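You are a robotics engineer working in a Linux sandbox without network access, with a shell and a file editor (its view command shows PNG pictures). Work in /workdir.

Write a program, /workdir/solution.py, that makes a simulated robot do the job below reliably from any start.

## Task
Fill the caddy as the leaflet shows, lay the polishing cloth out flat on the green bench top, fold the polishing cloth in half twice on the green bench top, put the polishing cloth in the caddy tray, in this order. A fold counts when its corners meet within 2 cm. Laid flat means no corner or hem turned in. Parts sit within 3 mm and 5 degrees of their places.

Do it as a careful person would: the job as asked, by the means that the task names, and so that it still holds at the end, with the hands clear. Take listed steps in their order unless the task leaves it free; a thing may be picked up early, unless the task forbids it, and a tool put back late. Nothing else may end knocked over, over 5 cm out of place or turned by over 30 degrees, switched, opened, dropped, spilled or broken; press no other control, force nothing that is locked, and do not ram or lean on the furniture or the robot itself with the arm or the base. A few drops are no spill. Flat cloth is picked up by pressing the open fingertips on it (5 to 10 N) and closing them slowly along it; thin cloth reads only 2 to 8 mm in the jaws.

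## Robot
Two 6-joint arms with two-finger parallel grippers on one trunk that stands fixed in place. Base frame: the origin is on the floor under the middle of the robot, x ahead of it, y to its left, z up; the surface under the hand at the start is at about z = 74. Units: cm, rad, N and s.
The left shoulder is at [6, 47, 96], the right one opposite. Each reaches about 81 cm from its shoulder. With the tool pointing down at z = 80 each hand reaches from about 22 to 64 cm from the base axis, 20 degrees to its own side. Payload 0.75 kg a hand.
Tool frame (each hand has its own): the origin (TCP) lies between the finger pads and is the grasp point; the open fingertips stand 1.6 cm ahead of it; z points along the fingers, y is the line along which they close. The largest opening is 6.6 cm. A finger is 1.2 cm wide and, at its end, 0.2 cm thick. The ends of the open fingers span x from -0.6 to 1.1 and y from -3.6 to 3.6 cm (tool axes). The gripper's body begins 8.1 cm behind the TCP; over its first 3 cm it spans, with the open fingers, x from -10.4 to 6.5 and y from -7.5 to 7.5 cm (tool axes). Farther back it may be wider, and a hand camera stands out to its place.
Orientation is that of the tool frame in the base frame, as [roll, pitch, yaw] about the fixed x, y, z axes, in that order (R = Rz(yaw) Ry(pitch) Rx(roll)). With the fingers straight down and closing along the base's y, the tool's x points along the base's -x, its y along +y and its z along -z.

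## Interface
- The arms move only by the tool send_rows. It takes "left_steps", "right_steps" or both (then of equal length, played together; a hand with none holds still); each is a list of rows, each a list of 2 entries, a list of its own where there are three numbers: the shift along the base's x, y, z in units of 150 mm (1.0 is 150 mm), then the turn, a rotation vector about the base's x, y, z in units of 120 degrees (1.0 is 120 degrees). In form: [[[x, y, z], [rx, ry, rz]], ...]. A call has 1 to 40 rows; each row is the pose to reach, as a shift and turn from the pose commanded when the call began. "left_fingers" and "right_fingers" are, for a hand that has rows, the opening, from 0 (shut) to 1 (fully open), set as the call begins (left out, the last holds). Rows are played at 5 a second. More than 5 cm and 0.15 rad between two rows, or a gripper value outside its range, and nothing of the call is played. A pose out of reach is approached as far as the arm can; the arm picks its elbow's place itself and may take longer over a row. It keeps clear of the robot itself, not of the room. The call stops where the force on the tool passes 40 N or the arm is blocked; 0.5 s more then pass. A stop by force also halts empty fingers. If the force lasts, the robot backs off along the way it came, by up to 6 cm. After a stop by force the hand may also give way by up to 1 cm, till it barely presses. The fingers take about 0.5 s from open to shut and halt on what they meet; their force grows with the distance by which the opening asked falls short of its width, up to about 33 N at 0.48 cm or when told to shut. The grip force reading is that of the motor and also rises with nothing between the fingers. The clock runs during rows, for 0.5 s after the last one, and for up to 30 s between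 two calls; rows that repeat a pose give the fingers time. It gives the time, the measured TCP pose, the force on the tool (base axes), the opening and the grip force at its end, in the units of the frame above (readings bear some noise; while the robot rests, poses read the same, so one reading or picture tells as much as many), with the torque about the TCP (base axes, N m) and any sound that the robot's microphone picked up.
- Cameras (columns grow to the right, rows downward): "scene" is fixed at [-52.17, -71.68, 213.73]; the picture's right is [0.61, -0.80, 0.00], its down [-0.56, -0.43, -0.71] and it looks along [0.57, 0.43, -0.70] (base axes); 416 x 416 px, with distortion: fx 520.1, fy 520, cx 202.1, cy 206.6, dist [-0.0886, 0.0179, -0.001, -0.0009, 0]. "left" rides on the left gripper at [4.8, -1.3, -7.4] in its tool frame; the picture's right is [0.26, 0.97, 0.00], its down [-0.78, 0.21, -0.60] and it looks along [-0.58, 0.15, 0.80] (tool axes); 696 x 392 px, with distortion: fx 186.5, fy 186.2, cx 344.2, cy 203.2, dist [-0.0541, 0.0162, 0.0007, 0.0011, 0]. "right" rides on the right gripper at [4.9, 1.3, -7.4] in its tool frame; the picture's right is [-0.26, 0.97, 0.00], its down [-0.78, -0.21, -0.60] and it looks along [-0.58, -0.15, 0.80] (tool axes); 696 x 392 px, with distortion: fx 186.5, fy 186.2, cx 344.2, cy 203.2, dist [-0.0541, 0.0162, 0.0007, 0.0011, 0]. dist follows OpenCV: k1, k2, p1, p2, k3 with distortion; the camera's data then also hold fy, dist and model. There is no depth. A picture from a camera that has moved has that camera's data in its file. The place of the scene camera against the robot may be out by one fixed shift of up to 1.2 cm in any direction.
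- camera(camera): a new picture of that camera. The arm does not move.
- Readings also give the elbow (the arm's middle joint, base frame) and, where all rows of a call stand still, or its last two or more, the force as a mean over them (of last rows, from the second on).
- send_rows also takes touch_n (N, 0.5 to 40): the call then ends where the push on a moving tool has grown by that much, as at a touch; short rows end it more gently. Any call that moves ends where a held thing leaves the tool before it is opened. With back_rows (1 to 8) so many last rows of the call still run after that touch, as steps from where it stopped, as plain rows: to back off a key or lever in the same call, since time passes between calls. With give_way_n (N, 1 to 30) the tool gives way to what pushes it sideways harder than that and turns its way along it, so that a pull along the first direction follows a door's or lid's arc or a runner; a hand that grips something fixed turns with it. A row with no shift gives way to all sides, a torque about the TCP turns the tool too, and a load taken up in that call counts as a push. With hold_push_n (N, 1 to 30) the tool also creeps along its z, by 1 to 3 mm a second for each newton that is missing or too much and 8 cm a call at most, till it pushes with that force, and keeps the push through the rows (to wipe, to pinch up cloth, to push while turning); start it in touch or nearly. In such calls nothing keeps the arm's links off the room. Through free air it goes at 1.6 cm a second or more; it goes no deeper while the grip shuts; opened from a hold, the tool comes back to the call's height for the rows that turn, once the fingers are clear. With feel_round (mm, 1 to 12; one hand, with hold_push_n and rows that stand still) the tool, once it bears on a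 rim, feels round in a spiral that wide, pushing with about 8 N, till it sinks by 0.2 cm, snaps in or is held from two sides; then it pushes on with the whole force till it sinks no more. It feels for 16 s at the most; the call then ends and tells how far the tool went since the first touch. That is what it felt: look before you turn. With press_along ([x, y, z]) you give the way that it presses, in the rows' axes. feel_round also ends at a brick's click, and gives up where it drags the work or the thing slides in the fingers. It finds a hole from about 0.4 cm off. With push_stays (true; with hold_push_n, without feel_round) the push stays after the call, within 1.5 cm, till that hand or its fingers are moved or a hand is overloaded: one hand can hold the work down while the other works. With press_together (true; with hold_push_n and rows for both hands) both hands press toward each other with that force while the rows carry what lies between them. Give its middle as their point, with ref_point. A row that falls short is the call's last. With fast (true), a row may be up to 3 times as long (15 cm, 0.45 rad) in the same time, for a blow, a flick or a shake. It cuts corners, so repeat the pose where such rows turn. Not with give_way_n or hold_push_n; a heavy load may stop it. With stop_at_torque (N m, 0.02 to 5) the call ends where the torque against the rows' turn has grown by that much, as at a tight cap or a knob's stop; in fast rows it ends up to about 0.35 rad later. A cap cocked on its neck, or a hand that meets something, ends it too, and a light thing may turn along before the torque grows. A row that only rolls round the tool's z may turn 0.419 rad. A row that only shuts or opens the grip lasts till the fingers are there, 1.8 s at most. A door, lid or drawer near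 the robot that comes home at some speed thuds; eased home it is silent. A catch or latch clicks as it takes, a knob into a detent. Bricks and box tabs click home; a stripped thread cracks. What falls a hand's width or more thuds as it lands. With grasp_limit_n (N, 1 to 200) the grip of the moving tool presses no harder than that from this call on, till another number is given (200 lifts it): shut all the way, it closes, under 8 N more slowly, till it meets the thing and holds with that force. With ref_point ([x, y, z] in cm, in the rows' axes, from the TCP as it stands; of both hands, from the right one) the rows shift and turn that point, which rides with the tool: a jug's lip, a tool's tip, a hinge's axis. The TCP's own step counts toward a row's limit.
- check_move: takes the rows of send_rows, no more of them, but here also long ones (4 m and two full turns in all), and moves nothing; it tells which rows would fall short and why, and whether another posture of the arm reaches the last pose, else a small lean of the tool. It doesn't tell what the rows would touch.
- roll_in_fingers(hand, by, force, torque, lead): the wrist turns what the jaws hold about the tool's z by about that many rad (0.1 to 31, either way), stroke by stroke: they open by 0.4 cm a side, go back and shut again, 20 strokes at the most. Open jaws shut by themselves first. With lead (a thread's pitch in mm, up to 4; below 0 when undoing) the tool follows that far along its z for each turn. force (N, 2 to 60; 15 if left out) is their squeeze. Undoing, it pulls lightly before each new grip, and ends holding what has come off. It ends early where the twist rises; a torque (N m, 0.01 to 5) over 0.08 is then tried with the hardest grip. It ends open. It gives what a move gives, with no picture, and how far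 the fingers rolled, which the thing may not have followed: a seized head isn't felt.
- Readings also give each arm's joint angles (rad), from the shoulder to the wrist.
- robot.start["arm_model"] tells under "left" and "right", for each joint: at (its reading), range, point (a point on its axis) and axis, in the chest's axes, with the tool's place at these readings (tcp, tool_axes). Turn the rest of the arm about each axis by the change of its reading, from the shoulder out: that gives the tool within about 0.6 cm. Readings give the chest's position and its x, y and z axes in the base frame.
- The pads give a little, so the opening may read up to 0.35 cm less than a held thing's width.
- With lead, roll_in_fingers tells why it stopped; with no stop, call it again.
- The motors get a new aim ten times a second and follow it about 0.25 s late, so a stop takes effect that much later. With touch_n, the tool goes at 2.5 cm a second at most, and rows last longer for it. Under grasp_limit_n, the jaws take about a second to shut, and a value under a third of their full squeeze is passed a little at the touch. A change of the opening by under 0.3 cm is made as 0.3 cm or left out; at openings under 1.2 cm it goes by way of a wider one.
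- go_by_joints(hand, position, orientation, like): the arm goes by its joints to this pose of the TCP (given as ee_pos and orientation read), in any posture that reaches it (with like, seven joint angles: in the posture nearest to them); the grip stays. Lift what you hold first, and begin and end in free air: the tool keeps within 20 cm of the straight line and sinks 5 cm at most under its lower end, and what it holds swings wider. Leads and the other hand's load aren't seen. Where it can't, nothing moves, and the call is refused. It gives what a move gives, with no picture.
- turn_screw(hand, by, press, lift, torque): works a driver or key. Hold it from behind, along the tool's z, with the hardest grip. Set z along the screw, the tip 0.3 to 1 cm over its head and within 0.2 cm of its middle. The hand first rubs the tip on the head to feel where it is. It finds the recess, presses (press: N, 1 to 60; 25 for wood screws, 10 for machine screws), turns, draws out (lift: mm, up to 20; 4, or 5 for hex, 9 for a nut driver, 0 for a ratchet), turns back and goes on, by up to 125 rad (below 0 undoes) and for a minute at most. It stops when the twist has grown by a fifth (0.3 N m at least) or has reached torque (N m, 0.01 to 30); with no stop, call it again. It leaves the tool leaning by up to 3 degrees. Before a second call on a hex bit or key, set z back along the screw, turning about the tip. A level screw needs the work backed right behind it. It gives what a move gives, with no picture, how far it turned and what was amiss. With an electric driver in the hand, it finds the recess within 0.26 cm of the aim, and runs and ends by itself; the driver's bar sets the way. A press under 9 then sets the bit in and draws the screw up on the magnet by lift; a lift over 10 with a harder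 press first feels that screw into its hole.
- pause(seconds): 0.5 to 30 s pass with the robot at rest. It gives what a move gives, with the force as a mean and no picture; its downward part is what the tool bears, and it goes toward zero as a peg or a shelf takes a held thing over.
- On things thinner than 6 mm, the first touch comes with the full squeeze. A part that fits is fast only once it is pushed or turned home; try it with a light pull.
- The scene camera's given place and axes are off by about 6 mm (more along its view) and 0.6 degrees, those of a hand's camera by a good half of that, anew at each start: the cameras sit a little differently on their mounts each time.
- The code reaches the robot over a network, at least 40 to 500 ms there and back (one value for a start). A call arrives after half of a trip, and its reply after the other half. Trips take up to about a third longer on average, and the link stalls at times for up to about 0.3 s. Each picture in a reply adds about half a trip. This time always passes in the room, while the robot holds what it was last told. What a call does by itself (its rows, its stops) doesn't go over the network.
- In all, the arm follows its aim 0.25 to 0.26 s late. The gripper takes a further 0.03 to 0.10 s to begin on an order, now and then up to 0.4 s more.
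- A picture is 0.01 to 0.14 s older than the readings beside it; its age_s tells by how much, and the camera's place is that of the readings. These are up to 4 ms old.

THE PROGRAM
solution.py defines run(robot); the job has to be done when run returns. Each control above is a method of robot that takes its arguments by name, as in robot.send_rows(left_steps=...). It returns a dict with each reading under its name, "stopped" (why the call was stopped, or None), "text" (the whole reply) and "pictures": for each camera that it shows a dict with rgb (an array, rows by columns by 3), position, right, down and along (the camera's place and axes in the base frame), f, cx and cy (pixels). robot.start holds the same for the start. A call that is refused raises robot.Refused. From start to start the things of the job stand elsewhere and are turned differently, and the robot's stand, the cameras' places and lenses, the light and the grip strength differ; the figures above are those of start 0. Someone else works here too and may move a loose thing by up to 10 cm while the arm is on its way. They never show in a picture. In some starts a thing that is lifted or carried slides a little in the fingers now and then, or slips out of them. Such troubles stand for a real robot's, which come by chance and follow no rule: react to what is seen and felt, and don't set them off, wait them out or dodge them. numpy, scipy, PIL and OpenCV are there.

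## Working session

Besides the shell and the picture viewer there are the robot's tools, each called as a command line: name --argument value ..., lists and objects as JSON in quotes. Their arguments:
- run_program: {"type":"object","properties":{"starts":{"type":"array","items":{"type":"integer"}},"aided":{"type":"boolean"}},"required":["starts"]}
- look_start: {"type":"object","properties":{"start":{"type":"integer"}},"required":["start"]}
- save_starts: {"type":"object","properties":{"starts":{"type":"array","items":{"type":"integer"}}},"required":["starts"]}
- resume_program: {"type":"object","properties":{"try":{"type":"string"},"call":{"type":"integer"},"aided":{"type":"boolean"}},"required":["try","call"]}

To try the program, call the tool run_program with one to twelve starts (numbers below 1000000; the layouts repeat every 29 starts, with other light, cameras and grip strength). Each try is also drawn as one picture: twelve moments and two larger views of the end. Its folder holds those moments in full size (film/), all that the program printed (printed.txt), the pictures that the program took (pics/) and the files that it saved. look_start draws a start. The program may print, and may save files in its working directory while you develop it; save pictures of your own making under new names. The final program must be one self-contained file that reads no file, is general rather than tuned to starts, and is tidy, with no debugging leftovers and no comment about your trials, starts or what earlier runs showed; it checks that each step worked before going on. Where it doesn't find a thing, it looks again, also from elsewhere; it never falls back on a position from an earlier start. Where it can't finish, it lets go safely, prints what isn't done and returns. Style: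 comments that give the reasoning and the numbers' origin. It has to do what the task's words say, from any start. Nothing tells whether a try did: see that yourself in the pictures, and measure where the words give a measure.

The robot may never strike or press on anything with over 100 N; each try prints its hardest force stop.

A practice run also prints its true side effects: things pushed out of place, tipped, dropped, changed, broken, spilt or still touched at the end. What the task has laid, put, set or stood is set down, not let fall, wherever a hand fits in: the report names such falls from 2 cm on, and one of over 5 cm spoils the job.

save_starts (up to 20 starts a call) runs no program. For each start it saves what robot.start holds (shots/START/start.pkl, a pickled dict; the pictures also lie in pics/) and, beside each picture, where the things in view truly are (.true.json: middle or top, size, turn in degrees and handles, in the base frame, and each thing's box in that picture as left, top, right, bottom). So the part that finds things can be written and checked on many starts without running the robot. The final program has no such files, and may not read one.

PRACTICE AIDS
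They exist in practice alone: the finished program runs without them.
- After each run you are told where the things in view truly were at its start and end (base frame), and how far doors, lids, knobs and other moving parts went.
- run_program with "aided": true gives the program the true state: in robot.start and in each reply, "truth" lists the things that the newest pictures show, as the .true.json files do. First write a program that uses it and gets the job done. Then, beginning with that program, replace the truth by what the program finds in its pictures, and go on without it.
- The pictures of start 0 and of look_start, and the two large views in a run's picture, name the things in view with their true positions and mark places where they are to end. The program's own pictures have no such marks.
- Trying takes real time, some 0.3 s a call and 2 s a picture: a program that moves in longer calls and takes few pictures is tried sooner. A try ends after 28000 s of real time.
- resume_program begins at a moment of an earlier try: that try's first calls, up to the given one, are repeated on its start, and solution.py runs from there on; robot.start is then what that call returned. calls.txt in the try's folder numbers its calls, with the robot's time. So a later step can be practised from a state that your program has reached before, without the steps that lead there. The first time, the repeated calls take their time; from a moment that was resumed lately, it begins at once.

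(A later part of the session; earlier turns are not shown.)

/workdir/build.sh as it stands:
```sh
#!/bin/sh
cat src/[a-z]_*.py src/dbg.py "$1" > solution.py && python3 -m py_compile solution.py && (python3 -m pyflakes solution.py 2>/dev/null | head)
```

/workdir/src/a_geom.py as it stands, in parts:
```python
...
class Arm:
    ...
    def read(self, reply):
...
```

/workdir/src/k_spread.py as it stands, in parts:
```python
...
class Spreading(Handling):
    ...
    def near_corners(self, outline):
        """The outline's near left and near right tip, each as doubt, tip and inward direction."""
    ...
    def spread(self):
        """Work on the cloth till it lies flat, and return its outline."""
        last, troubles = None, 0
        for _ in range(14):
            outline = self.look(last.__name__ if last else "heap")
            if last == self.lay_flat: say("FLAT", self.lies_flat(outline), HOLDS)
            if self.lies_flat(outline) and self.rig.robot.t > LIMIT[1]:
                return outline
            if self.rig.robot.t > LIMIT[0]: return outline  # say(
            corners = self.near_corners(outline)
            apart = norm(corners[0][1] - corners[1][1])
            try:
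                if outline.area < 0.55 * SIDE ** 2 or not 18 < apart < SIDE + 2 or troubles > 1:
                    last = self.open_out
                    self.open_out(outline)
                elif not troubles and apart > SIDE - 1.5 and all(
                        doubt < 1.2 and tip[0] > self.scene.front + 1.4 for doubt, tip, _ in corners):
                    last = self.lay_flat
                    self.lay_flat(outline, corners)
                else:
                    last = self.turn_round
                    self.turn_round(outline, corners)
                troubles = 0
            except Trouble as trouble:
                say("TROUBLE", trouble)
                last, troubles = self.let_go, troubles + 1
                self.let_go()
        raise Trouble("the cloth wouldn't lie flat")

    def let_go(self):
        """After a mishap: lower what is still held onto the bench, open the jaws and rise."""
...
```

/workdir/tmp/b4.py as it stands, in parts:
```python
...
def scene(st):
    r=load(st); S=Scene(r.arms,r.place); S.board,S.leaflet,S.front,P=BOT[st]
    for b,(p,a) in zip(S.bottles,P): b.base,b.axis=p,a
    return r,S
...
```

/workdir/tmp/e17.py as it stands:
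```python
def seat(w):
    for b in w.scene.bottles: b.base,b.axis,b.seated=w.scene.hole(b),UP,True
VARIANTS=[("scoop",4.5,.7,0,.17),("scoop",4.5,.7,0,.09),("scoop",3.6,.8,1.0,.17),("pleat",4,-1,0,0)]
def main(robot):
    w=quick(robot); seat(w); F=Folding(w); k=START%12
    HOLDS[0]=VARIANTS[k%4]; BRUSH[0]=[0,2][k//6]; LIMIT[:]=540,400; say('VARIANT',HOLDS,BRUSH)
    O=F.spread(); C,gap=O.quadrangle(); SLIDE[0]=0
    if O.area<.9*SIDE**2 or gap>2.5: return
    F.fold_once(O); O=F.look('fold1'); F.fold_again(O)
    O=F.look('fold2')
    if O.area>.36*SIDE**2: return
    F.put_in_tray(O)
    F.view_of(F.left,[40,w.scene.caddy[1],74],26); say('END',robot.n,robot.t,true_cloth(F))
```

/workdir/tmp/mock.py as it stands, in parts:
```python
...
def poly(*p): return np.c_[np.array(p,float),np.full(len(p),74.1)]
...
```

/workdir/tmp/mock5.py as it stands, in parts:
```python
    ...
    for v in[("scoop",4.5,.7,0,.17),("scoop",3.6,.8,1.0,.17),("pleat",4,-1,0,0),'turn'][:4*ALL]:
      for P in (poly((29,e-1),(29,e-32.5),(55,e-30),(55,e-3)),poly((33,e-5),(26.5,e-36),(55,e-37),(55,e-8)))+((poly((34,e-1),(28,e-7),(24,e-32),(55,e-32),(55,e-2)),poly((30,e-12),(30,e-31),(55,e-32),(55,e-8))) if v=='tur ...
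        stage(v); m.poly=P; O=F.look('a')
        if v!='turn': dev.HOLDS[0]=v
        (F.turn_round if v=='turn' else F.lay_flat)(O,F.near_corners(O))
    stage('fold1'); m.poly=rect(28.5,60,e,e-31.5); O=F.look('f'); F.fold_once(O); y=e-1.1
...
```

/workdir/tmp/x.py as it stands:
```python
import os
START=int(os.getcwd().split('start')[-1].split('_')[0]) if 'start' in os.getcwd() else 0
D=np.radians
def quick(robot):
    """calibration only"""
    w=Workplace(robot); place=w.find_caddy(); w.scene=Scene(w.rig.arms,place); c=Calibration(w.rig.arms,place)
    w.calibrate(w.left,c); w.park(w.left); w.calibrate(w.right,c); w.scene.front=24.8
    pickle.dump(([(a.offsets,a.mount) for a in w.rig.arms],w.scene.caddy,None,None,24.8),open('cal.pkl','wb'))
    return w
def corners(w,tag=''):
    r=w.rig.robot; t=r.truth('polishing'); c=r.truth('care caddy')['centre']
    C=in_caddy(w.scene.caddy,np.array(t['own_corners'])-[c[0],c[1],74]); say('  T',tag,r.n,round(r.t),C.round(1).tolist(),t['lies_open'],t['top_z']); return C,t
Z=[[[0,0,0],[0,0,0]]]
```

```bash
cd /workdir; cat src/a_geom.py src/g_work.py
```

```text
import cv2
import numpy as np
from scipy.ndimage import gaussian_filter, gaussian_filter1d
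from scipy.optimize import least_squares
from scipy.spatial.transform import Rotation

# Lengths are in cm and angles in rad unless a name or a comment says degrees.

BENCH_Z = 74.0                        # the bench top, from the robot's description
UP = np.array([0.0, 0.0, 1.0])


class Trouble(Exception):
    """A step that could not be done, with the reason."""


# ---------------------------------------------------------------- geometry

def rot_x(a):
    c, s = np.cos(a), np.sin(a)
    return np.array([[1, 0, 0], [0, c, -s], [0, s, c]])


def rot_y(a):
    c, s = np.cos(a), np.sin(a)
    return np.array([[c, 0, s], [0, 1, 0], [-s, 0, c]])


def rot_z(a):
    c, s = np.cos(a), np.sin(a)
    return np.array([[c, -s, 0], [s, c, 0], [0, 0, 1]])


def rot_of(vector):
    return cv2.Rodrigues(np.asarray(vector, float))[0]


def vector_of(rot):
    return Rotation.from_matrix(rot).as_rotvec()


def wrap(a, period=2 * np.pi):
    return (a + period / 2) % period - period / 2


def norm(v):
    return np.linalg.norm(v, axis=-1)


def unit(v):
    v = np.asarray(v, float)
    return v / (norm(v)[..., None] + 1e-12)


def heading(v):
    return np.arctan2(v[1], v[0])


def flat(angle):
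    """The level unit vector with this heading."""
    return np.array([np.cos(angle), np.sin(angle), 0.0])


def at_height(p, z):
    return np.array([p[0], p[1], z], float)


def turn_onto(a, b):
    """The least rotation that takes the unit vector a to b."""
    return rot_of(unit(np.cross(a, b)) * np.arctan2(norm(np.cross(a, b)), a @ b))


def frame_of(axis):
    """A rotation that takes the upward direction to the axis and keeps y level."""
    return rot_z(heading(axis)) @ rot_y(np.arccos(np.clip(axis[2], -1, 1)))


def tool(yaw, tilt=0.0, roll=0.0):
    """Fingers down, raised by tilt toward the heading yaw, then rolled about themselves.

    Without roll the jaws close level and across that heading, and the camera is behind them.
    """
    return rot_z(yaw) @ rot_y(-tilt) @ np.diag([-1.0, 1.0, -1.0]) @ rot_z(roll)


def aimed(target, distance, yaw, tilt, roll=0.0):
    """The tool pose that points at the target, which the camera then sees clear of the fingers."""
    rot = tool(yaw, np.radians(tilt), np.radians(roll))
    return np.asarray(target, float) - rot[:, 2] * distance, rot


def lifted(pose, height):
    return pose[0] + UP * height, pose[1]


def blend(a, b, t):
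    """The pose (position, rotation) a share t of the way from a to b."""
    return a[0] + (b[0] - a[0]) * t, rot_of(vector_of(b[1] @ a[1].T) * t) @ a[1]


def given_pose(picture):
    """A camera's position and axes (right, down, along) as its picture gives them."""
    axes = np.array([picture["right"], picture["down"], picture["along"]], float).T
    return np.array(picture["position"], float), Rotation.from_matrix(axes).as_matrix()


def eased(count):
    """Shares of a way for count rows: slow at both ends, so the soft joints don't overshoot."""
    speed = np.minimum(1.0, np.minimum(np.arange(1, count + 1) / 2, np.arange(count, 0, -1) / 3))
    return np.cumsum(speed) / speed.sum()


# ---------------------------------------------------------------- arms

# Link lengths as robot.start["arm_model"] gives them.
UPPER_ARM = np.array([5.955, 0.0, 30.0])
FOREARM, WRIST_TO_TCP = 30.0, 20.0
LINK_TO_TOOL = np.array([[0.0, 0.0, 1.0], [0.0, 1.0, 0.0], [-1.0, 0.0, 0.0]])
TIP = 1.6                             # the fingertips stand this far ahead of the TCP
MAX_OPENING = 6.6
# Half the width of each joint's friction band: how far the command must lead before it moves.
FRICTION = np.radians([0.11, 0.9, 0.43, 0.15, 0.15, 0.12])


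class Arm:
    """One arm: its kinematics, its state and the corrections found for its readings."""

    def __init__(self, name, start):
        self.name = name
        self.side = 1.0 if name == "left" else -1.0
        model = start["arm_model"][name]
        self.shoulder = np.array(start["chest position"]) + model["point"][1]
        self.limits = np.delete(np.array(model["range"]), 2, axis=0)    # the third is a dummy
        self.offsets = np.zeros(6)    # true joint angles less the read ones
        self.mount = np.zeros(6)      # shift and turn of the camera on its mount (tool axes)
        self.friction = FRICTION.copy()
        self.lead = np.zeros(6)       # the side of its friction band on which each joint rests
        self.read(start)
        self.command = self.forward(self.q)
        self.goal = self.pose
        (p, rot), (eye, axes) = self.pose, given_pose(start["pictures"][name])
        self.eye = (rot.T @ (eye - p), rot.T @ axes)      # the camera's given place on the tool

    def links(self, q):
        """Elbow, wrist, TCP and the tool's rotation at the joint angles q."""
        turn = -self.side
        rot = rot_z(turn * q[0]) @ rot_y(q[1])
        elbow = self.shoulder + rot @ UPPER_ARM
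        rot = rot @ rot_y(q[2] - np.pi / 2)
        wrist = elbow + rot[:, 0] * FOREARM
        rot = rot @ rot_x(turn * q[3]) @ rot_y(q[4]) @ rot_x(turn * q[5])
        return elbow, wrist, wrist + rot[:, 0] * WRIST_TO_TCP, rot @ LINK_TO_TOOL

    def forward(self, q):
        return self.links(q)[2:]

    def camera(self, q):
        """The true pose of the hand's camera at the joint readings q."""
        p, rot = self.forward(q + self.offsets)
        return p + rot @ (self.eye[0] + self.mount[:3]), rot @ rot_of(self.mount[3:]) @ self.eye[1]

    def inverse(self, pose, like=None):
        """Joint angles for a pose, elbow up and the wrist nearest to like; None out of reach."""
        turn = -self.side
        w = pose[0] - pose[1][:, 2] * WRIST_TO_TCP - self.shoulder
        out, upper = np.hypot(w[0], w[1]), norm(UPPER_ARM)
        cosine = (upper ** 2 + w @ w - FOREARM ** 2) / (2 * upper * norm(w))
        if abs(cosine) > 1:
            return None
        rise = np.arctan2(w[2], out) + np.arccos(cosine)
        fore = np.arctan2(w[2] - upper * np.sin(rise), out - upper * np.cos(rise))
        q1 = np.pi / 2 - np.arctan2(UPPER_ARM[0], UPPER_ARM[2]) - rise
        m = (rot_z(heading(w)) @ rot_y(-fore)).T @ pose[1] @ LINK_TO_TOOL.T
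        q = np.array([turn * heading(w), q1, np.pi / 2 - fore - q1,
                      turn * np.arctan2(m[1, 0], -m[2, 0]), np.arccos(np.clip(m[0, 0], -1, 1)),
                      turn * np.arctan2(m[0, 1], m[0, 2])])
        flipped = np.r_[q[:3], wrap(q[3] + np.pi), -q[4], wrap(q[5] + np.pi)]
        if like is None:              # the forearm rolled as little as possible
            return q if abs(q[3]) <= np.pi / 2 else flipped
        return min((q, flipped), key=lambda c: np.abs(c - like).sum())

    def within_limits(self, q):
        """Whether joint angles keep 1 cm from the stretched arm, and a margin to the limits."""
        return q[2] > 0.55 and np.all(q > self.limits[:, 0] + 0.1) and np.all(q < self.limits[:, 1] - 0.1)

    def reaches(self, pose, like=None):
        q = self.inverse(pose, like)
        return q is not None and self.within_limits(q)

    def read(self, reply):
        value = lambda key: reply[self.name + "_" + key]
        self.q = np.delete(np.array(value("joint angles")), 2)
        # The pose is read more finely than the angles are, so the angles are refined from it.
        fine = self.inverse((np.array(value("ee_pos")),
                             Rotation.from_euler("xyz", value("orientation")).as_matrix()), self.q)
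        if fine is not None and np.abs(fine - self.q).max() < 0.006:
            self.q = fine
        self.width = value("gripper_width")
        self.grip = value("grip_force")
        self.force = np.array(value("force"))

    @property
    def angles(self):
        return self.q + self.offsets

    @property
    def pose(self):
        """Where the tool truly is, as far as the calibration knows."""
        return self.forward(self.angles)

    def bearing(self, point):
        return heading(point - self.shoulder)

    def line(self, *poses, speed=15.0):
        """Joint angles, one set a row, for straight moves through the poses at speed cm/s."""
        poses = [self.goal, *poses]
        spans = [max(norm(b[0] - a[0]) / (speed / 5), norm(vector_of(b[1] @ a[1].T)) / 0.11, 1e-6)
                 for a, b in zip(poses, poses[1:])]
        ends = np.r_[0, np.cumsum(spans)]
        path = []
        for t in eased(int(np.ceil(ends[-1] + 1.5)) if ends[-1] > 0.3 else 1) * ends[-1]:
            i = min(np.searchsorted(ends, t, "right"), len(spans)) - 1
            path.append(blend(poses[i], poses[i + 1], (t - ends[i]) / spans[i]))
        return self.follow(path)

    def follow(self, poses):
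        path, q = [], self.angles
        for pose in poses:
            q = self.inverse(pose, q)
            if q is None:
                raise Trouble(f"the {self.name} hand can't reach {np.round(pose[0])}")
            path.append(q)
        return path

    def swing(self, *poses, speed=18.0):
        """Like line, but straight in the joints: safe through the wrist's singular posture."""
        qs = [self.angles] + [self.inverse(pose) for pose in poses]
        if any(q is None for q in qs):
            raise Trouble(f"the {self.name} hand can't reach {np.round(poses[-1][0])}")
        dense = np.vstack([np.linspace(a, b, 20)[:-1] for a, b in zip(qs, qs[1:])] + [qs[-1]])
        way = [self.forward(q) for q in dense]
        ends = np.r_[0, np.cumsum([max(norm(b[0] - a[0]) / (speed / 5), np.abs(dq).max() / 0.2,
                                       norm(vector_of(b[1] @ a[1].T)) / 0.11, 1e-6)
                                   for a, b, dq in zip(way, way[1:], np.diff(dense, axis=0))])]
        shares = eased(int(np.ceil(ends[-1] + 1.5))) * ends[-1]
        return list(np.array([np.interp(shares, ends, column) for column in dense.T]).T)

    def commands(self, path):
        """The poses to command for a path: each joint is led by its friction band."""
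        out, before = [], self.angles
        for q in path:
            moving = np.abs(q - before) > 4e-4
            self.lead = np.where(moving, np.sign(q - before), self.lead)
            before = np.where(moving, q, before)
            out.append(self.forward(q - self.offsets + self.friction * self.lead))
        return out

    def resync(self):
        """Take the command to be what it must be if the arm rests freely where it is read."""
        self.command = self.forward(self.q + self.friction * self.lead)


class Rig:
    """The robot's calls, in true poses."""

    def __init__(self, robot):
        self.robot = robot
        self.left, self.right = Arm("left", robot.start), Arm("right", robot.start)
        self.arms = (self.left, self.right)

    def update(self, reply):
        for arm in self.arms:
            arm.read(reply)

    def play(self, paths, opening=None, hold=0, free=True, **options):
        """Play {arm: path} together and return why the robot stopped, or None.

        opening is {arm: cm}; hold repeats the last row; free=False says that the hand may
        lean on something, so that where it rests tells nothing about its command.
        """
        count = max(len(path) for path in paths.values())
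        plans = {}
        for arm, path in paths.items():
            path = np.array([arm.angles, *path])
            shares = np.linspace(0, len(path) - 1, count + 1)[1:]
            rows = np.array([np.interp(shares, np.arange(len(path)), c) for c in path.T]).T
            plans[arm] = [arm.command] + arm.commands(rows)
            arm.goal = arm.forward(rows[-1])
        # A row may be 5 cm and 0.15 rad long at most; longer ones are cut for both hands alike.
        cuts = [max(int(max(norm(p[i + 1][0] - p[i][0]) / 4.9,
                            norm(vector_of(p[i + 1][1] @ p[i][1].T)) / 0.147)) + 1
                    for p in plans.values()) for i in range(count)]
        for arm, p in plans.items():
            plans[arm] = [blend(p[i], p[i + 1], (k + 1) / n)
                          for i, n in enumerate(cuts) for k in range(n)] + p[-1:] * hold
        for arm, cm in (opening or {}).items():
            options[arm.name + "_fingers"] = float(np.clip(cm / MAX_OPENING, 0, 1))
        stopped = None
        for first in range(0, sum(cuts) + hold, 40):
            for arm, plan in plans.items():
                chunk, (p0, rot0) = plan[first:first + 40], arm.command
                options[arm.name + "_steps"] = [
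                    [((p - p0) / 15).tolist(), (vector_of(rot @ rot0.T) / np.radians(120)).tolist()]
                    for p, rot in chunk]
                arm.command = chunk[-1]
            reply = self.robot.send_rows(**options)
            self.update(reply)
            stopped = reply["stopped"] or ("out of reach" if "out of reach" in reply["text"] else None)
            if stopped:
                break
        for arm in plans:
            if free or stopped:
                arm.resync()
            if stopped:
                arm.goal = arm.pose
        return stopped

    def look(self, arm=None):
        """A new picture from an arm's camera, or from the scene camera."""
        name = arm.name if arm else "scene"
        return View(self.robot.camera(camera=name)["pictures"][name], arm)

    def move(self, arm, *poses, speed=15.0, opening=None, **options):
        return self.play({arm: arm.line(*poses, speed=speed)},
                         None if opening is None else {arm: opening}, **options)

    def swing(self, arm, *poses, speed=18.0, opening=None, **options):
        return self.play({arm: arm.swing(*poses, speed=speed)},
                         None if opening is None else {arm: opening}, **options)

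    def jaws(self, arm, opening, rows=3, **options):
        """Open or shut the jaws with the command left as it is."""
        reply = self.robot.send_rows(**{
            arm.name + "_steps": [[[0, 0, 0], [0, 0, 0]]] * rows,
            arm.name + "_fingers": float(np.clip(opening / MAX_OPENING, 0, 1))}, **options)
        self.update(reply)

    def settle(self, arm, pose, tolerance=0.1, tries=4):
        """Correct the last millimetres, in free air, till the tool is at the pose."""
        for _ in range(tries):
            now = arm.pose
            if norm(now[0] - pose[0]) + 8 * norm(vector_of(now[1] @ pose[1].T)) < tolerance:
                break
            before, aim, lead = arm.angles, arm.follow([pose])[0], arm.lead
            aim = np.where(np.abs(aim - before) > 0.001, aim, before)
            if self.play({arm: [aim]}, hold=1):
                break
            # A joint that turned round and went too far has less friction than was thought.
            over = (arm.angles - aim) * arm.lead * (arm.lead == -lead)
            arm.friction = np.clip(arm.friction - 0.3 * over, 0.2 * FRICTION, 1.4 * FRICTION)
            arm.resync()
        arm.goal = pose

    def shut(self, arm):
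        """Shut the jaws and wait till they have come to rest."""
        self.jaws(arm, 0)
        for _ in range(8):
            before = arm.width
            self.jaws(arm, 0, rows=2)
            if before - arm.width < 0.03 and arm.grip > 6:
                break


# ---------------------------------------------------------------- getting to know the workplace

# Views as the point looked at (from the caddy's middle), the distance, the heading (degrees off
# the bearing from the shoulder), the tilt and the roll. Those of the caddy differ in every joint,
# so that the calibration can tell the joints' errors apart.
CADDY_VIEWS = {
    "left": [((4, 0), 26, 0, 10, 0), ((4, 0), 22, 0, 28, 60), ((8, 0), 17, 0, 20, -70),
             ((4, 0), 22, -69, 25, 0), ((4, 0), 22, 57, 25, 0)],
    "right": [((4, 0), 38, 0, 50, 0), ((4, 0), 34, -17, 48, 60), ((4, 0), 34, 11, 48, -60)]}
BOARD_VIEWS = [((16, 16), 24, 12, 18, 0), ((10, 22), 23, -63, 25, 0), ((-9, 22), 23, -78, 15, 0),
               ((-9, 22), 23, 90, 20, 0), ((8, 24), 23, 65, 25, 0)]
WIDER_VIEWS = [((14, 38), 24, 30, 22, 0), ((-4, 42), 24, 0, 15, 0), ((-4, 40), 24, -70, 22, 0),
               ((20, 4), 22, 20, 30, 0), ((14, -20), 28, 0, 42, 0), ((-6, -22), 26, 0, 35, 0),
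               ((-12, 4), 22, 60, 15, 0)]
ABOVE_ALL = BENCH_Z + 17              # the TCP is clear of every bottle at this height


class Workplace:
    """The rig, and what its cameras have found out about the arms and the bench."""

    def __init__(self, robot):
        self.rig = Rig(robot)
        self.left, self.right = self.rig.arms
        self.scene = None

    def go(self, arm, pose, opening=None, load=None, speed=20.0):
        """Move through free air to the pose; load is the bottle in the hand."""
        balls = hand_balls(max(arm.width, opening or 0))
        if load:
            balls = np.vstack([balls, load.balls()])
        for _ in range(3):
            poses = self.scene.route(arm, pose, balls, load) if self.scene else [pose]
            stopped = self.rig.swing(arm, *poses, opening=opening, speed=speed, hold=2)
            # A row that falls short ends its call, but the way can be taken up from there.
            if stopped != "out of reach":
                break
        if stopped and norm(arm.pose[0] - pose[0]) > 1.5:
            raise Trouble(f"the {arm.name} hand was stopped on its way: {stopped}")

    def park(self, arm):
        """Bring a hand up and to its own side, out of the other's way."""
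        self.go(arm, (arm.shoulder + [30, 8 * arm.side, 4], tool(0.25 * arm.side)))

    def views(self, arm, table):
        """The pictures from those of a table's views that the arm reaches, one at a time."""
        for (dx, dy), distance, turn, tilt, roll in table:
            target = at_height(self.scene.caddy[:2] + [dx, dy], BENCH_Z + 2)
            pose = aimed(target, distance, arm.bearing(target) + np.radians(turn), tilt, roll)
            if arm.reaches(pose):
                self.go(arm, pose, opening=0, speed=24)
                yield self.rig.look(arm)

    def find_caddy(self):
        """The caddy's rough place, from the first pictures and as many more as it takes."""
        pictures = self.rig.robot.start["pictures"]
        views = [View(pictures["scene"])] + [View(pictures[arm.name], arm) for arm in self.rig.arms]
        self.park(self.right)
        for y, enough in ((None, 0.75), (22, 0.55), (5, 0.5), (45, 0.3)):
            if y:
                self.go(self.left, aimed([45, y, BENCH_Z], 30, self.left.bearing([45, y, 0]), 12), opening=0)
                views.append(self.rig.look(self.left))
            place, score = match_caddy(views)
            if score > enough:
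                return place
        raise Trouble("the caddy was not found")

    def get_acquainted(self):
        """Find the caddy, calibrate both arms on it, then find the bottles."""
        self.scene = Scene(self.rig.arms, self.find_caddy())
        calibration = Calibration(self.rig.arms, self.scene.caddy)
        views = self.calibrate(self.left, calibration) + list(self.views(self.left, BOARD_VIEWS))
        self.park(self.left)
        self.calibrate(self.right, calibration)
        self.park(self.right)
        for view in views:
            view.refresh()
        self.find_bottles(views)

    def calibrate(self, arm, calibration):
        views, used = [], 0
        for view in self.views(arm, CADDY_VIEWS[arm.name] * 2):
            views.append(view)
            used += calibration.add(view)
            self.scene.caddy = calibration.place
            if used == len(CADDY_VIEWS[arm.name]):
                break
        if used < 2:
            raise Trouble(f"the {arm.name} camera didn't make out the caddy")
        return views

    def caddy_in(self, view, reaches, spread):
        """The caddy's origin and rotation as this view shows them, and how many edge points fit."""
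        (p, axes), _, count = register(view, self.scene.caddy, reaches, spread, self.scene.known())
        rot = view.pose[1] @ axes.T
        say("  count", count)
        return view.pose[0] - rot @ p, rot, count

    def look_again(self):
        """Find everything anew, after something has turned out not to be where it was."""
        scene = self.scene
        views = list(self.views(self.left, CADDY_VIEWS["left"][:1]))
        scene.caddy = match_caddy(views + [self.rig.look()])[0]
        views += self.views(self.left, CADDY_VIEWS["left"][1:])
        scene.caddy = match_caddy(views)[0]
        for bottle in scene.bottles:
            bottle.base = scene.hole(bottle) if bottle.seated else None
        poses = [self.caddy_in(view, (8, 5, 3, 2.5), (1.0, 0.03)) for view in views]
        places = [[*p[:2], heading(rot[:, 0])] for p, rot, count in poses if count >= 35]
        if not places:
            raise Trouble("the caddy was not found again")
        scene.caddy = np.median(places, axis=0)
        self.find_bottles(views + list(self.views(self.left, BOARD_VIEWS)))

    def find_bottles(self, views):
        """Find the bottles in the views, with more views and farther afield if one is missing."""
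        scene = self.scene
        scene.find_furniture(views)
        for bottle in scene.bottles:
            bottle.base, bottle.axis = scene.hole(bottle), UP
            bottle.seated = bottle.seated and bottle.sits_in_hole(views)
            bottle.base = bottle.base if bottle.seated else None
        for span, least in (((-16, 45), 0.5), ((-42, 60), 0.3)):
            # The white stick is the hardest to tell, so the others are ruled out first.
            missing = sorted((b for b in scene.bottles if b.base is None), key=lambda b: b.colour is None)
            if missing and least < 0.5:
                views = views + list(self.views(self.left, WIDER_VIEWS))
            for bottle in missing:
                if bottle.search(views, np.arange(20, 80, 0.9), scene.caddy[1] + np.arange(*span, 0.9)) < least:
                    bottle.base = None
                else:
                    bottle.straighten()
```

```bash
cd /workdir; cat src/e_scene.py | sed -n 1,143p; sed -n 1,40p src/f_plan.py; cat tmp/mock.py
```

```text
# ---------------------------------------------------------------- what stands in the way

BOARD_HALF, BOARD_TOP = np.array([16.0, 5.0]), 1.2
LEAFLET_HALF, LEAFLET_HEIGHT, LEAFLET_DEPTH = 21.0, 26.5, 13.4      # an A3 sheet leaning back


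def hand_balls(opening):
    """The hand as balls in tool axes: rows of x, y, z and radius."""
    balls = []
    for z in (TIP, 0.8, 0.0, -1.0, -2.2, -3.5, -5.0, -6.5):        # the fingers' wedges
        back = TIP - z
        xs = np.linspace(-0.6 - 0.195 * back, min(0.9 + 0.3 * back, 2.9), 3)
        balls += [(x, side * (opening / 2 + y), z, 0.0) for x in xs for side in (1, -1)
                  for y in (0.0, min(0.25 + 0.37 * back, 2.6))]
    # The body as the robot's description gives it, the camera's housing and the wrist.
    balls += [(x, y, -8.7, 1.0) for x in np.linspace(-9.8, 5.9, 9) for y in np.linspace(-6.9, 6.9, 8)]
    balls += [(x, y, -11.0, 1.0) for x in (-9.8, 5.9) for y in np.linspace(-6.9, 6.9, 8)]
    balls += [(5.8, y, -7.0, 1.2) for y in (-3.0, -1.0, 1.0, 3.0)]
    return np.array(balls + [(0, 0, z, 4.5) for z in (-13, -17, -21)])


class Scene:
    """Where the caddy, the board, the leaflet and the bottles are, and how to keep clear of them."""

    def __init__(self, arms, caddy):
        self.arms, self.caddy = arms, caddy
        self.board = self.leaflet = self.front = None
        self.bottles = [Bottle(name, self) for name in BOTTLES]

    def find_furniture(self, views):
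        """Find the bench's front edge, the board beside the caddy and the leaflet behind it."""
        xs, ys = np.arange(10, 95, 0.5), self.caddy[1] + np.arange(-45, 60, 0.5)

        def board(x, y):
            outside = np.maximum(np.abs(x) - BOARD_HALF[0], np.abs(y) - BOARD_HALF[1])
            return outside < 0, 2.0 * ((outside > 0.3) & (outside < 2))

        def leaflet(x, y):
            within = np.abs(y) < LEAFLET_HALF
            return (within & (x > 0.2) & (x < 1.8),
                    within & (x < -0.2) & (x > -1.8) | ~within & (np.abs(y) < 24) & (np.abs(x + 0.5) < 1.5))

        def paper(view):
            return ramp(view.sat, 0.3, 0.22) * ramp(view.val, 140, 170) * (1 - view.bench()), view.bench()

        votes = votes_from_above(views, lambda view: (wood(view), view.bench()), xs, ys, BENCH_Z + BOARD_TOP)
        votes[0][self.caddy_distance(grid(xs, ys, BENCH_Z)) < 0.5] = -1
        place, score = match_shape(votes, xs, ys, board, 20, np.radians(np.arange(-44, 45, 2)))
        self.board = place if score > 0.8 else None
        votes = votes_from_above(views, paper, xs, ys, BENCH_Z)
        # The front edge is where the green begins.
        green = np.tanh(votes[1][xs < self.caddy[0]] / 2).mean(1)
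        self.front = xs[np.cumsum(green + 0.2).argmin()] + 0.25
        place, score = match_shape([np.tanh(v / 2) for v in votes], xs, ys, leaflet, 25,
                                   np.radians(np.arange(-44, 45, 2)))
        self.leaflet = place if score > 0.25 else None

    def caddy_distance(self, points):
        origin, rot = caddy_pose(self.caddy)
        p = (points - origin) @ rot
        whole = box_distance(np.concatenate([np.abs(p[..., :2]) - CADDY_HALF, p[..., 2:] - CADDY_TOP], -1))
        inner = CADDY_HALF - CADDY_WALL
        in_tray = np.minimum.reduce([p[..., 0] + inner[0], BLOCK_X - p[..., 0], inner[1] - np.abs(p[..., 1])])
        over_tray = np.minimum(np.hypot(in_tray, np.maximum(p[..., 2] - CADDY_TOP, 0)), p[..., 2] - CADDY_FLOOR)
        return np.where(in_tray > 0, over_tray, whole)

    def hole(self, bottle):
        """Where the bottle's base belongs."""
        return in_caddy(self.caddy, (HOLE_X, HOLES[bottle.name][0], CADDY_FLOOR))

    def move_caddy(self, place):
        self.caddy = place
        for bottle in self.bottles:
            if bottle.seated:
                bottle.base = self.hole(bottle)

    def known(self, but=None):
        return [b for b in self.bottles if b is not but and b.base is not None]

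    def distance(self, points, skip=None, caddy=True):
        """From points to the nearest thing, with one bottle left out."""
        out = [points[..., 2] - BENCH_Z] + ([self.caddy_distance(points)] if caddy else [])
        for arm in self.arms:         # the robot's platform and the arms' feet, from the pictures
            p = points - arm.shoulder
            out += [box_distance(np.stack([p[..., 0] - 11.5, p[..., 2] + 12.5], -1)),
                    box_distance(np.stack([norm(p[..., :2]) - 8.5, p[..., 2] - 4.0], -1))]
        if self.board is not None:
            p = (points - at_height(self.board, BENCH_Z)) @ rot_z(self.board[2])
            out.append(box_distance(np.concatenate(
                [np.abs(p[..., :2]) - BOARD_HALF - 0.15, p[..., 2:] - BOARD_TOP], -1)))
        if self.leaflet is not None:
            x, y, z = np.moveaxis((points - at_height(self.leaflet, BENCH_Z)) @ rot_z(self.leaflet[2]), -1, 0)
            front = (z * LEAFLET_DEPTH - x * LEAFLET_HEIGHT) / np.hypot(LEAFLET_DEPTH, LEAFLET_HEIGHT)
            out.append(box_distance(np.stack([front, np.abs(y) - LEAFLET_HALF - 0.5, z - LEAFLET_HEIGHT], -1)))
        out += [bottle.distance(points) for bottle in self.known(skip)]
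        return np.minimum.reduce(out)

    def clearance(self, poses, balls, skip=None):
        """For each tool pose, the least gap between the balls that ride on it and the scene."""
        points = np.array([p + balls[:, :3] @ rot.T for p, rot in poses])
        return (self.distance(points, skip) - balls[:, 3]).min(1)

    def uncovered(self, view, but):
        """1 for the pixels that show neither the fingers nor a known bottle other than but."""
        mask = view.free.copy()
        for bottle in self.known(but):
            pixels = view.project(bottle.rims())
            if pixels.min() > -9e3:
                cv2.fillConvexPoly(mask, cv2.convexHull(pixels.astype(np.int32)), 0)
        return mask

    @staticmethod
    def raised(arm, pose, height):
        """The pose so much higher, and nearer as far as need be: higher up the arm reaches less far."""
        p = pose[0] + UP * height
        for _ in range(15):
            if arm.reaches((p, pose[1])):
                break
            p = p - flat(arm.bearing(p))
        return p, pose[1]

    def route(self, arm, goal, balls, skip=None):
        """Poses that lead the arm to the goal clear of things: straight if so, else over them."""
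        ends = min(self.clearance([arm.pose, goal], balls, skip).min(), 1.5)
        best = (-np.inf, [goal])
        for first, last in ((0, 0), (0, 4), (4, 0), (4, 4), (9, 4), (4, 9), (9, 9), (14, 9), (14, 14), (19, 19)):
            poses = [self.raised(arm, pose, height)
                     for pose, height in ((arm.pose, first), (goal, last)) if height] + [goal]
            try:
                path = np.array([arm.angles] + arm.swing(*poses, speed=8))
            except Trouble:
                continue
            gaps = self.clearance([arm.forward(q) for q in path], balls, skip)
            # Near the ends the gap can't be wider than it is there; on the way it should be 2 cm.
            way = np.array([arm.forward(q)[0] for q in path])
            away = np.minimum(norm(way - way[0]), norm(way - way[-1]))
            short = (gaps - np.minimum(2.0, ends - 0.25 + 0.3 * away)).min()
            if short >= 0:
                return poses
            best = max(best, (short, poses), key=lambda b: b[0])
        return best[1]


# ---------------------------------------------------------------- planning a bottle's move

YAWS = np.radians(np.arange(0, 360, 15))
HOLE_DEPTH = CADDY_TOP - CADDY_FLOOR


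def gripping(base, frame, yaw, grip):
    """The tool pose that holds a bottle, from the side yaw round the bottle's axis.

    A grip is how far along the axis the bottle is held, the fingers' tilt against the axis,
    and how far the TCP stays short of the axis.
    """
    along, tilt, shy = grip
    rot = frame @ tool(yaw, tilt)
    return base + frame[:, 2] * along - rot[:, 2] * shy, rot


def grip_of(held):
    """The grip for a bottle's base and axis in tool axes."""
    base, axis = held
    tilt = np.arctan2(-axis[0], -axis[2])
    along = -base[0] / axis[0] if abs(axis[0]) > 0.25 else -base @ axis
    return along, tilt, base[2] + along * axis[2]


def posture_cost(arm, pose, rise, bend=0.35):
    """How awkward it is to come down on a pose from so high above it; infinite if it can't be done.

    The wrist must stay bent, as straightened it is singular and the arm can't follow a line.
    """
    cost = 0.0
    for at in (pose, lifted(pose, rise)):
        q = arm.inverse(at)
        if q is None or q[4] < bend or not arm.within_limits(q) or abs(q[5]) > 2.7:
            return np.inf
        cost = max(cost, 2 * max(0.7 - q[4], 0) + 2 * max(0.75 - q[2], 0) + 0.1 * abs(q[3]) + 0.05 * abs(q[5]))
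    return cost

import sys; sys.path.insert(0,'/workdir/tmp')
from dev import *
import warnings; warnings.simplefilter('ignore')
os.makedirs('/tmp/mock',exist_ok=True); os.chdir('/tmp/mock')
import dev
exec(open('/workdir/src/dbg.py').read(),dev.__dict__)
from dev import *
QUIET=[False]
def say(*a):
    if not QUIET[0]: print(*[dev._f(x) for x in a])
dev.say=say
class Mock:
    Refused=RuntimeError
    def __init__(s):
        s.start=START0; s.arms={n:Arm(n,START0) for n in('left','right')}; s.t=0; s.poly=None; s.minq4=9; s.on=None; s.w={'left':6.6,'right':6.6}; s.scene=None; s.gap=99
    def reply(s):
        r=dict(stopped=None,text='',time_s=s.t,truth=[dict(name='care caddy',centre=[44.3,s.scene.caddy[1],75],yaw=-90),dict(name='polishing',own_corners=s.poly[:4].tolist(),lies_open=1,top_z=74)] if s.poly is not None else [])
        for n,a in s.arms.items():
            p,R=a.pose; r.update({n+'_ee_pos':p,n+'_orientation':Rotation.from_matrix(R).as_euler('xyz'),n+'_joint angles':np.insert(a.q,2,0),n+'_gripper_width':s.w[n],n+'_grip_force':20,n+'_force':[0,0,9]})
        return r
    def send_rows(s,**k):
        base={}; msgs={}
        for n,a in s.arms.items():
            if n+'_fingers' in k: s.w[n]=k[n+'_fingers']*6.6 or (.2 if a.pose[0][2]<79 or s.w[n]==.2 else 0)
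            if n+'_steps' in k: base[n]=a.pose; rows=len(k[n+'_steps']); assert rows<=40
        def warn(key,v,*a):
            if key not in msgs or v<msgs[key][0]: msgs[key]=(round(v,1),*a)
        for i in range(rows):
            for n,(p,R) in base.items():
                a=s.arms[n]; d,r=k[n+'_steps'][i]
                q=a.inverse((p+np.array(d)*15,rot_of(np.array(r)*D(120))@R),a.q)
                if q is None: warn('unreachable '+n,0,p+np.array(d)*15); continue
                if np.abs(q-a.q).max()>.45: warn('jump '+n,-np.abs(q-a.q).max(),a.q,q,a.pose[0])
                if (q<a.limits[:,0]+.03).any() or (q>a.limits[:,1]-.03).any(): warn('limit '+n,0,q)
                a.q=q
                if s.scene:
                    b=hand_balls(s.w[n]); g=s.scene.clearance([a.pose],b[b[:,2]<-3])[0]
                    if g<1: warn('gap '+n,g,a.pose[0])
            b=hand_balls(3); A=[x.pose[0]+b[:,:3]@x.pose[1].T for x in s.arms.values()]; g=(norm(A[0][:,None]-A[1])-b[:,3]-b[:,3:]).min()
            if g<2: warn('hands',g,a.pose[0])
        for key,v in msgs.items(): print('  MOCK',key,*v)
        s.t+=rows/5+.7; return s.reply()
    def camera(s,camera):
        pic=dict(START0['pictures'][camera])
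        if camera!='scene':
            a=s.arms[camera]; a.width=s.w[camera]; v=View(pic,a); im=np.zeros((392,696,3),np.uint8); im[:]=(130,150,125)
            u=v.project(np.linspace(s.poly,np.roll(s.poly,-1,0),30).transpose(1,0,2).reshape(-1,3),spread=30); u=u[u[:,0]>-9e3]
            if len(u): cv2.fillPoly(im,[(u*16).astype(np.int32)],(235,180,40),cv2.LINE_AA,4)
            pic['rgb']=im
        return dict(pictures={camera:pic})
def poly(*p): return np.c_[np.array(p,float),np.full(len(p),74.1)]
def rect(x0,x1,y0,y1): return poly((x0,y0),(x0,y1),(x1,y1),(x1,y0))
def setup(cy):
    m=Mock(); w=Workplace(Spy(m))
    for a in w.rig.arms: a.friction*=0
    w.scene=m.scene=Scene(w.rig.arms,np.array([44.3,cy,0])); w.scene.front=24.8; w.scene.leaflet=np.array([67,cy,0.])
    for b in w.scene.bottles: b.base,b.axis=w.scene.hole(b),UP
    w.park(w.right); return m,w,Folding(w)
def hooked(m,F,name,after):
    f=getattr(F,name)
    def g(*a,**k):
        r=f(*a,**k); after(*a); return r
    setattr(F,name,g)
if __name__=='__main__':
  for cy in map(int,sys.argv[1:]):
    print('=====',cy); m,w,F=setup(cy); e=F.edge
    def apex(ways):
        if list(ways)==[F.right] and m.w['left']==.2: m.poly=poly((34,e-25),(50,e-38),(57,e-30),(48,e-2))
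    hooked(m,F,'release',apex)
    for P in (poly((47,cy-42),(40,cy-49),(38,cy-58),(50,cy-63),(56,cy-53),(53,cy-48)), poly((32,e-4),(37,e-19),(60,e-32),(64,e-29),(61,e-15),(46,e+.5)),poly((36,e-8),(41,e-23),(60,e-32),(65,e-29),(64,e-19),(50,e-3.5)),poly((28,e),(28,e-31),(59,e-31),(59,e-6),(52,e))):
        m.poly=P; t=time.time(); O=F.look('x'); t1=time.time(); F.spread_more(O,0); print('cpu',t1-t,time.time()-t1)
    F.release=lambda *a:Handling.release(F,*a)
    m.poly=rect(27,58.5,e,e-31.5); O=F.look('f'); F.fold_once(O,O.quadrangle()[0])
    m.poly=rect(29.3,45,e,e-31.5); O=F.look('1'); C=O.quadrangle()[0]; F.fold_again(O,C,6); F.flip(O,C)
    for P in (rect(27.5,43.3,e,e-16),rect(29.3,45,e-2,e-18)):
        m.poly=P; O=F.look('2'); F.put_in_tray(O,O.quadrangle()[0]); print(m.t)
```

```bash
cd /workdir; python3 - <<'E'
import re
p='src/k_spread.py'; s=open(p).read()
s=s.replace("doubt < 1.2 and tip[0] > self.scene.front + 1.4 for","doubt < 1.2 and tip[0] > self.scene.front + 2.2 for")
open(p,'w').write(s)
p='tmp/mock5.py'; s=open(p).read()
s=s.replace("poly((33,e-5),(26.5,e-36)","poly((33,e-5),(27.1,e-36)")
s=s.replace("        (F.turn_round if v=='turn' else F.lay_flat)(O,F.near_corners(O))","        try: (F.turn_round if v=='turn' else F.lay_flat)(O,F.near_corners(O))\n        except Trouble as t: print('TROUBLE',t); F.let_go()")
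open(p,'w').write(s)
E
cd tmp; time python3 mock5.py 14 19 29 2>&1 | cut -c1-220
```

```text
===== 14
-- open_out 4
  MOCK hands 1.7 [ 36.41 -23.17  94.01]
cpu 2.047727346420288
-- open_out 100
  MOCK hands 1.8 [ 34.46 -23.51  96.23]
cpu 2.617957353591919
-- ('scoop', 4.5, 0.7, 0, 0.17) 236
  MOCK gap left 1.0 [27.75 -3.75 77.29]
-- ('scoop', 4.5, 0.7, 0, 0.17) 295
-- ('scoop', 3.6, 0.8, 1.0, 0.17) 354
-- ('scoop', 3.6, 0.8, 1.0, 0.17) 413
TROUBLE the right hand can't reach the cloth at [ 27. -37.]
-- ('pleat', 4, -1, 0, 0) 448
-- ('pleat', 4, -1, 0, 0) 500
-- turn 560
-- turn 616
-- turn 673
  MOCK hands 1.9 [ 31.04 -27.86  84.42]
-- turn 731
TROUBLE the left hand can't reach [ 51. -16.  83.]
-- fold1 796
-- fold2 839
-- fold2 868
-- tray 897
-- end 936
-- tray 936
-- end 980
===== 19
-- open_out 4
  MOCK hands 1.9 [ 34.44 -19.47  96.2 ]
cpu 2.017608642578125
-- open_out 98
  MOCK hands 1.8 [ 34.4  -19.42  96.18]
cpu 2.5341861248016357
-- ('scoop', 4.5, 0.7, 0, 0.17) 232
  MOCK gap left 1.0 [27.75  0.15 77.29]
-- ('scoop', 4.5, 0.7, 0, 0.17) 290
-- ('scoop', 3.6, 0.8, 1.0, 0.17) 348
-- ('scoop', 3.6, 0.8, 1.0, 0.17) 406
TROUBLE the right hand can't reach the cloth at [ 27. -33.]
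-- ('pleat', 4, -1, 0, 0) 440
-- ('pleat', 4, -1, 0, 0) 493
-- turn 552
-- turn 608
-- turn 666
  MOCK hands 1.4 [ 36.27 -18.08  92.75]
-- turn 725
TROUBLE the right hand can't reach the cloth at [ 30. -28.]
-- fold1 747
-- fold2 788
-- fold2 817
-- tray 846
-- end 885
-- tray 885
-- end 930
===== 29
-- open_out 4
  MOCK hands 1.9 [ 34.44 -19.47  96.2 ]
cpu 1.7996506690979004
-- open_out 98
  MOCK hands 1.8 [ 34.4  -19.42  96.18]
cpu 2.4477484226226807
-- ('scoop', 4.5, 0.7, 0, 0.17) 234
  MOCK gap left 1.0 [27.75  0.15 77.29]
-- ('scoop', 4.5, 0.7, 0, 0.17) 292
-- ('scoop', 3.6, 0.8, 1.0, 0.17) 350
-- ('scoop', 3.6, 0.8, 1.0, 0.17) 408
TROUBLE the right hand can't reach the cloth at [ 27. -33.]
-- ('pleat', 4, -1, 0, 0) 443
-- ('pleat', 4, -1, 0, 0) 495
-- turn 554
-- turn 610
-- turn 669
  MOCK hands 1.4 [ 36.27 -18.08  92.75]
-- turn 728
TROUBLE the right hand can't reach the cloth at [ 30. -28.]
-- fold1 749
-- fold2 791
-- fold2 819
-- tray 848
-- end 888
-- tray 888
-- end 934
real	0m55.547s
user	0m55.639s
sys	0m0.940s
```

```bash
cd /workdir; cat tmp/x.py tmp/e17.py > tmp/e.py; ./build.sh tmp/e.py; python3 -c "import ast;ast.parse(open('solution.py').read())"
```

```text
(no output)
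```

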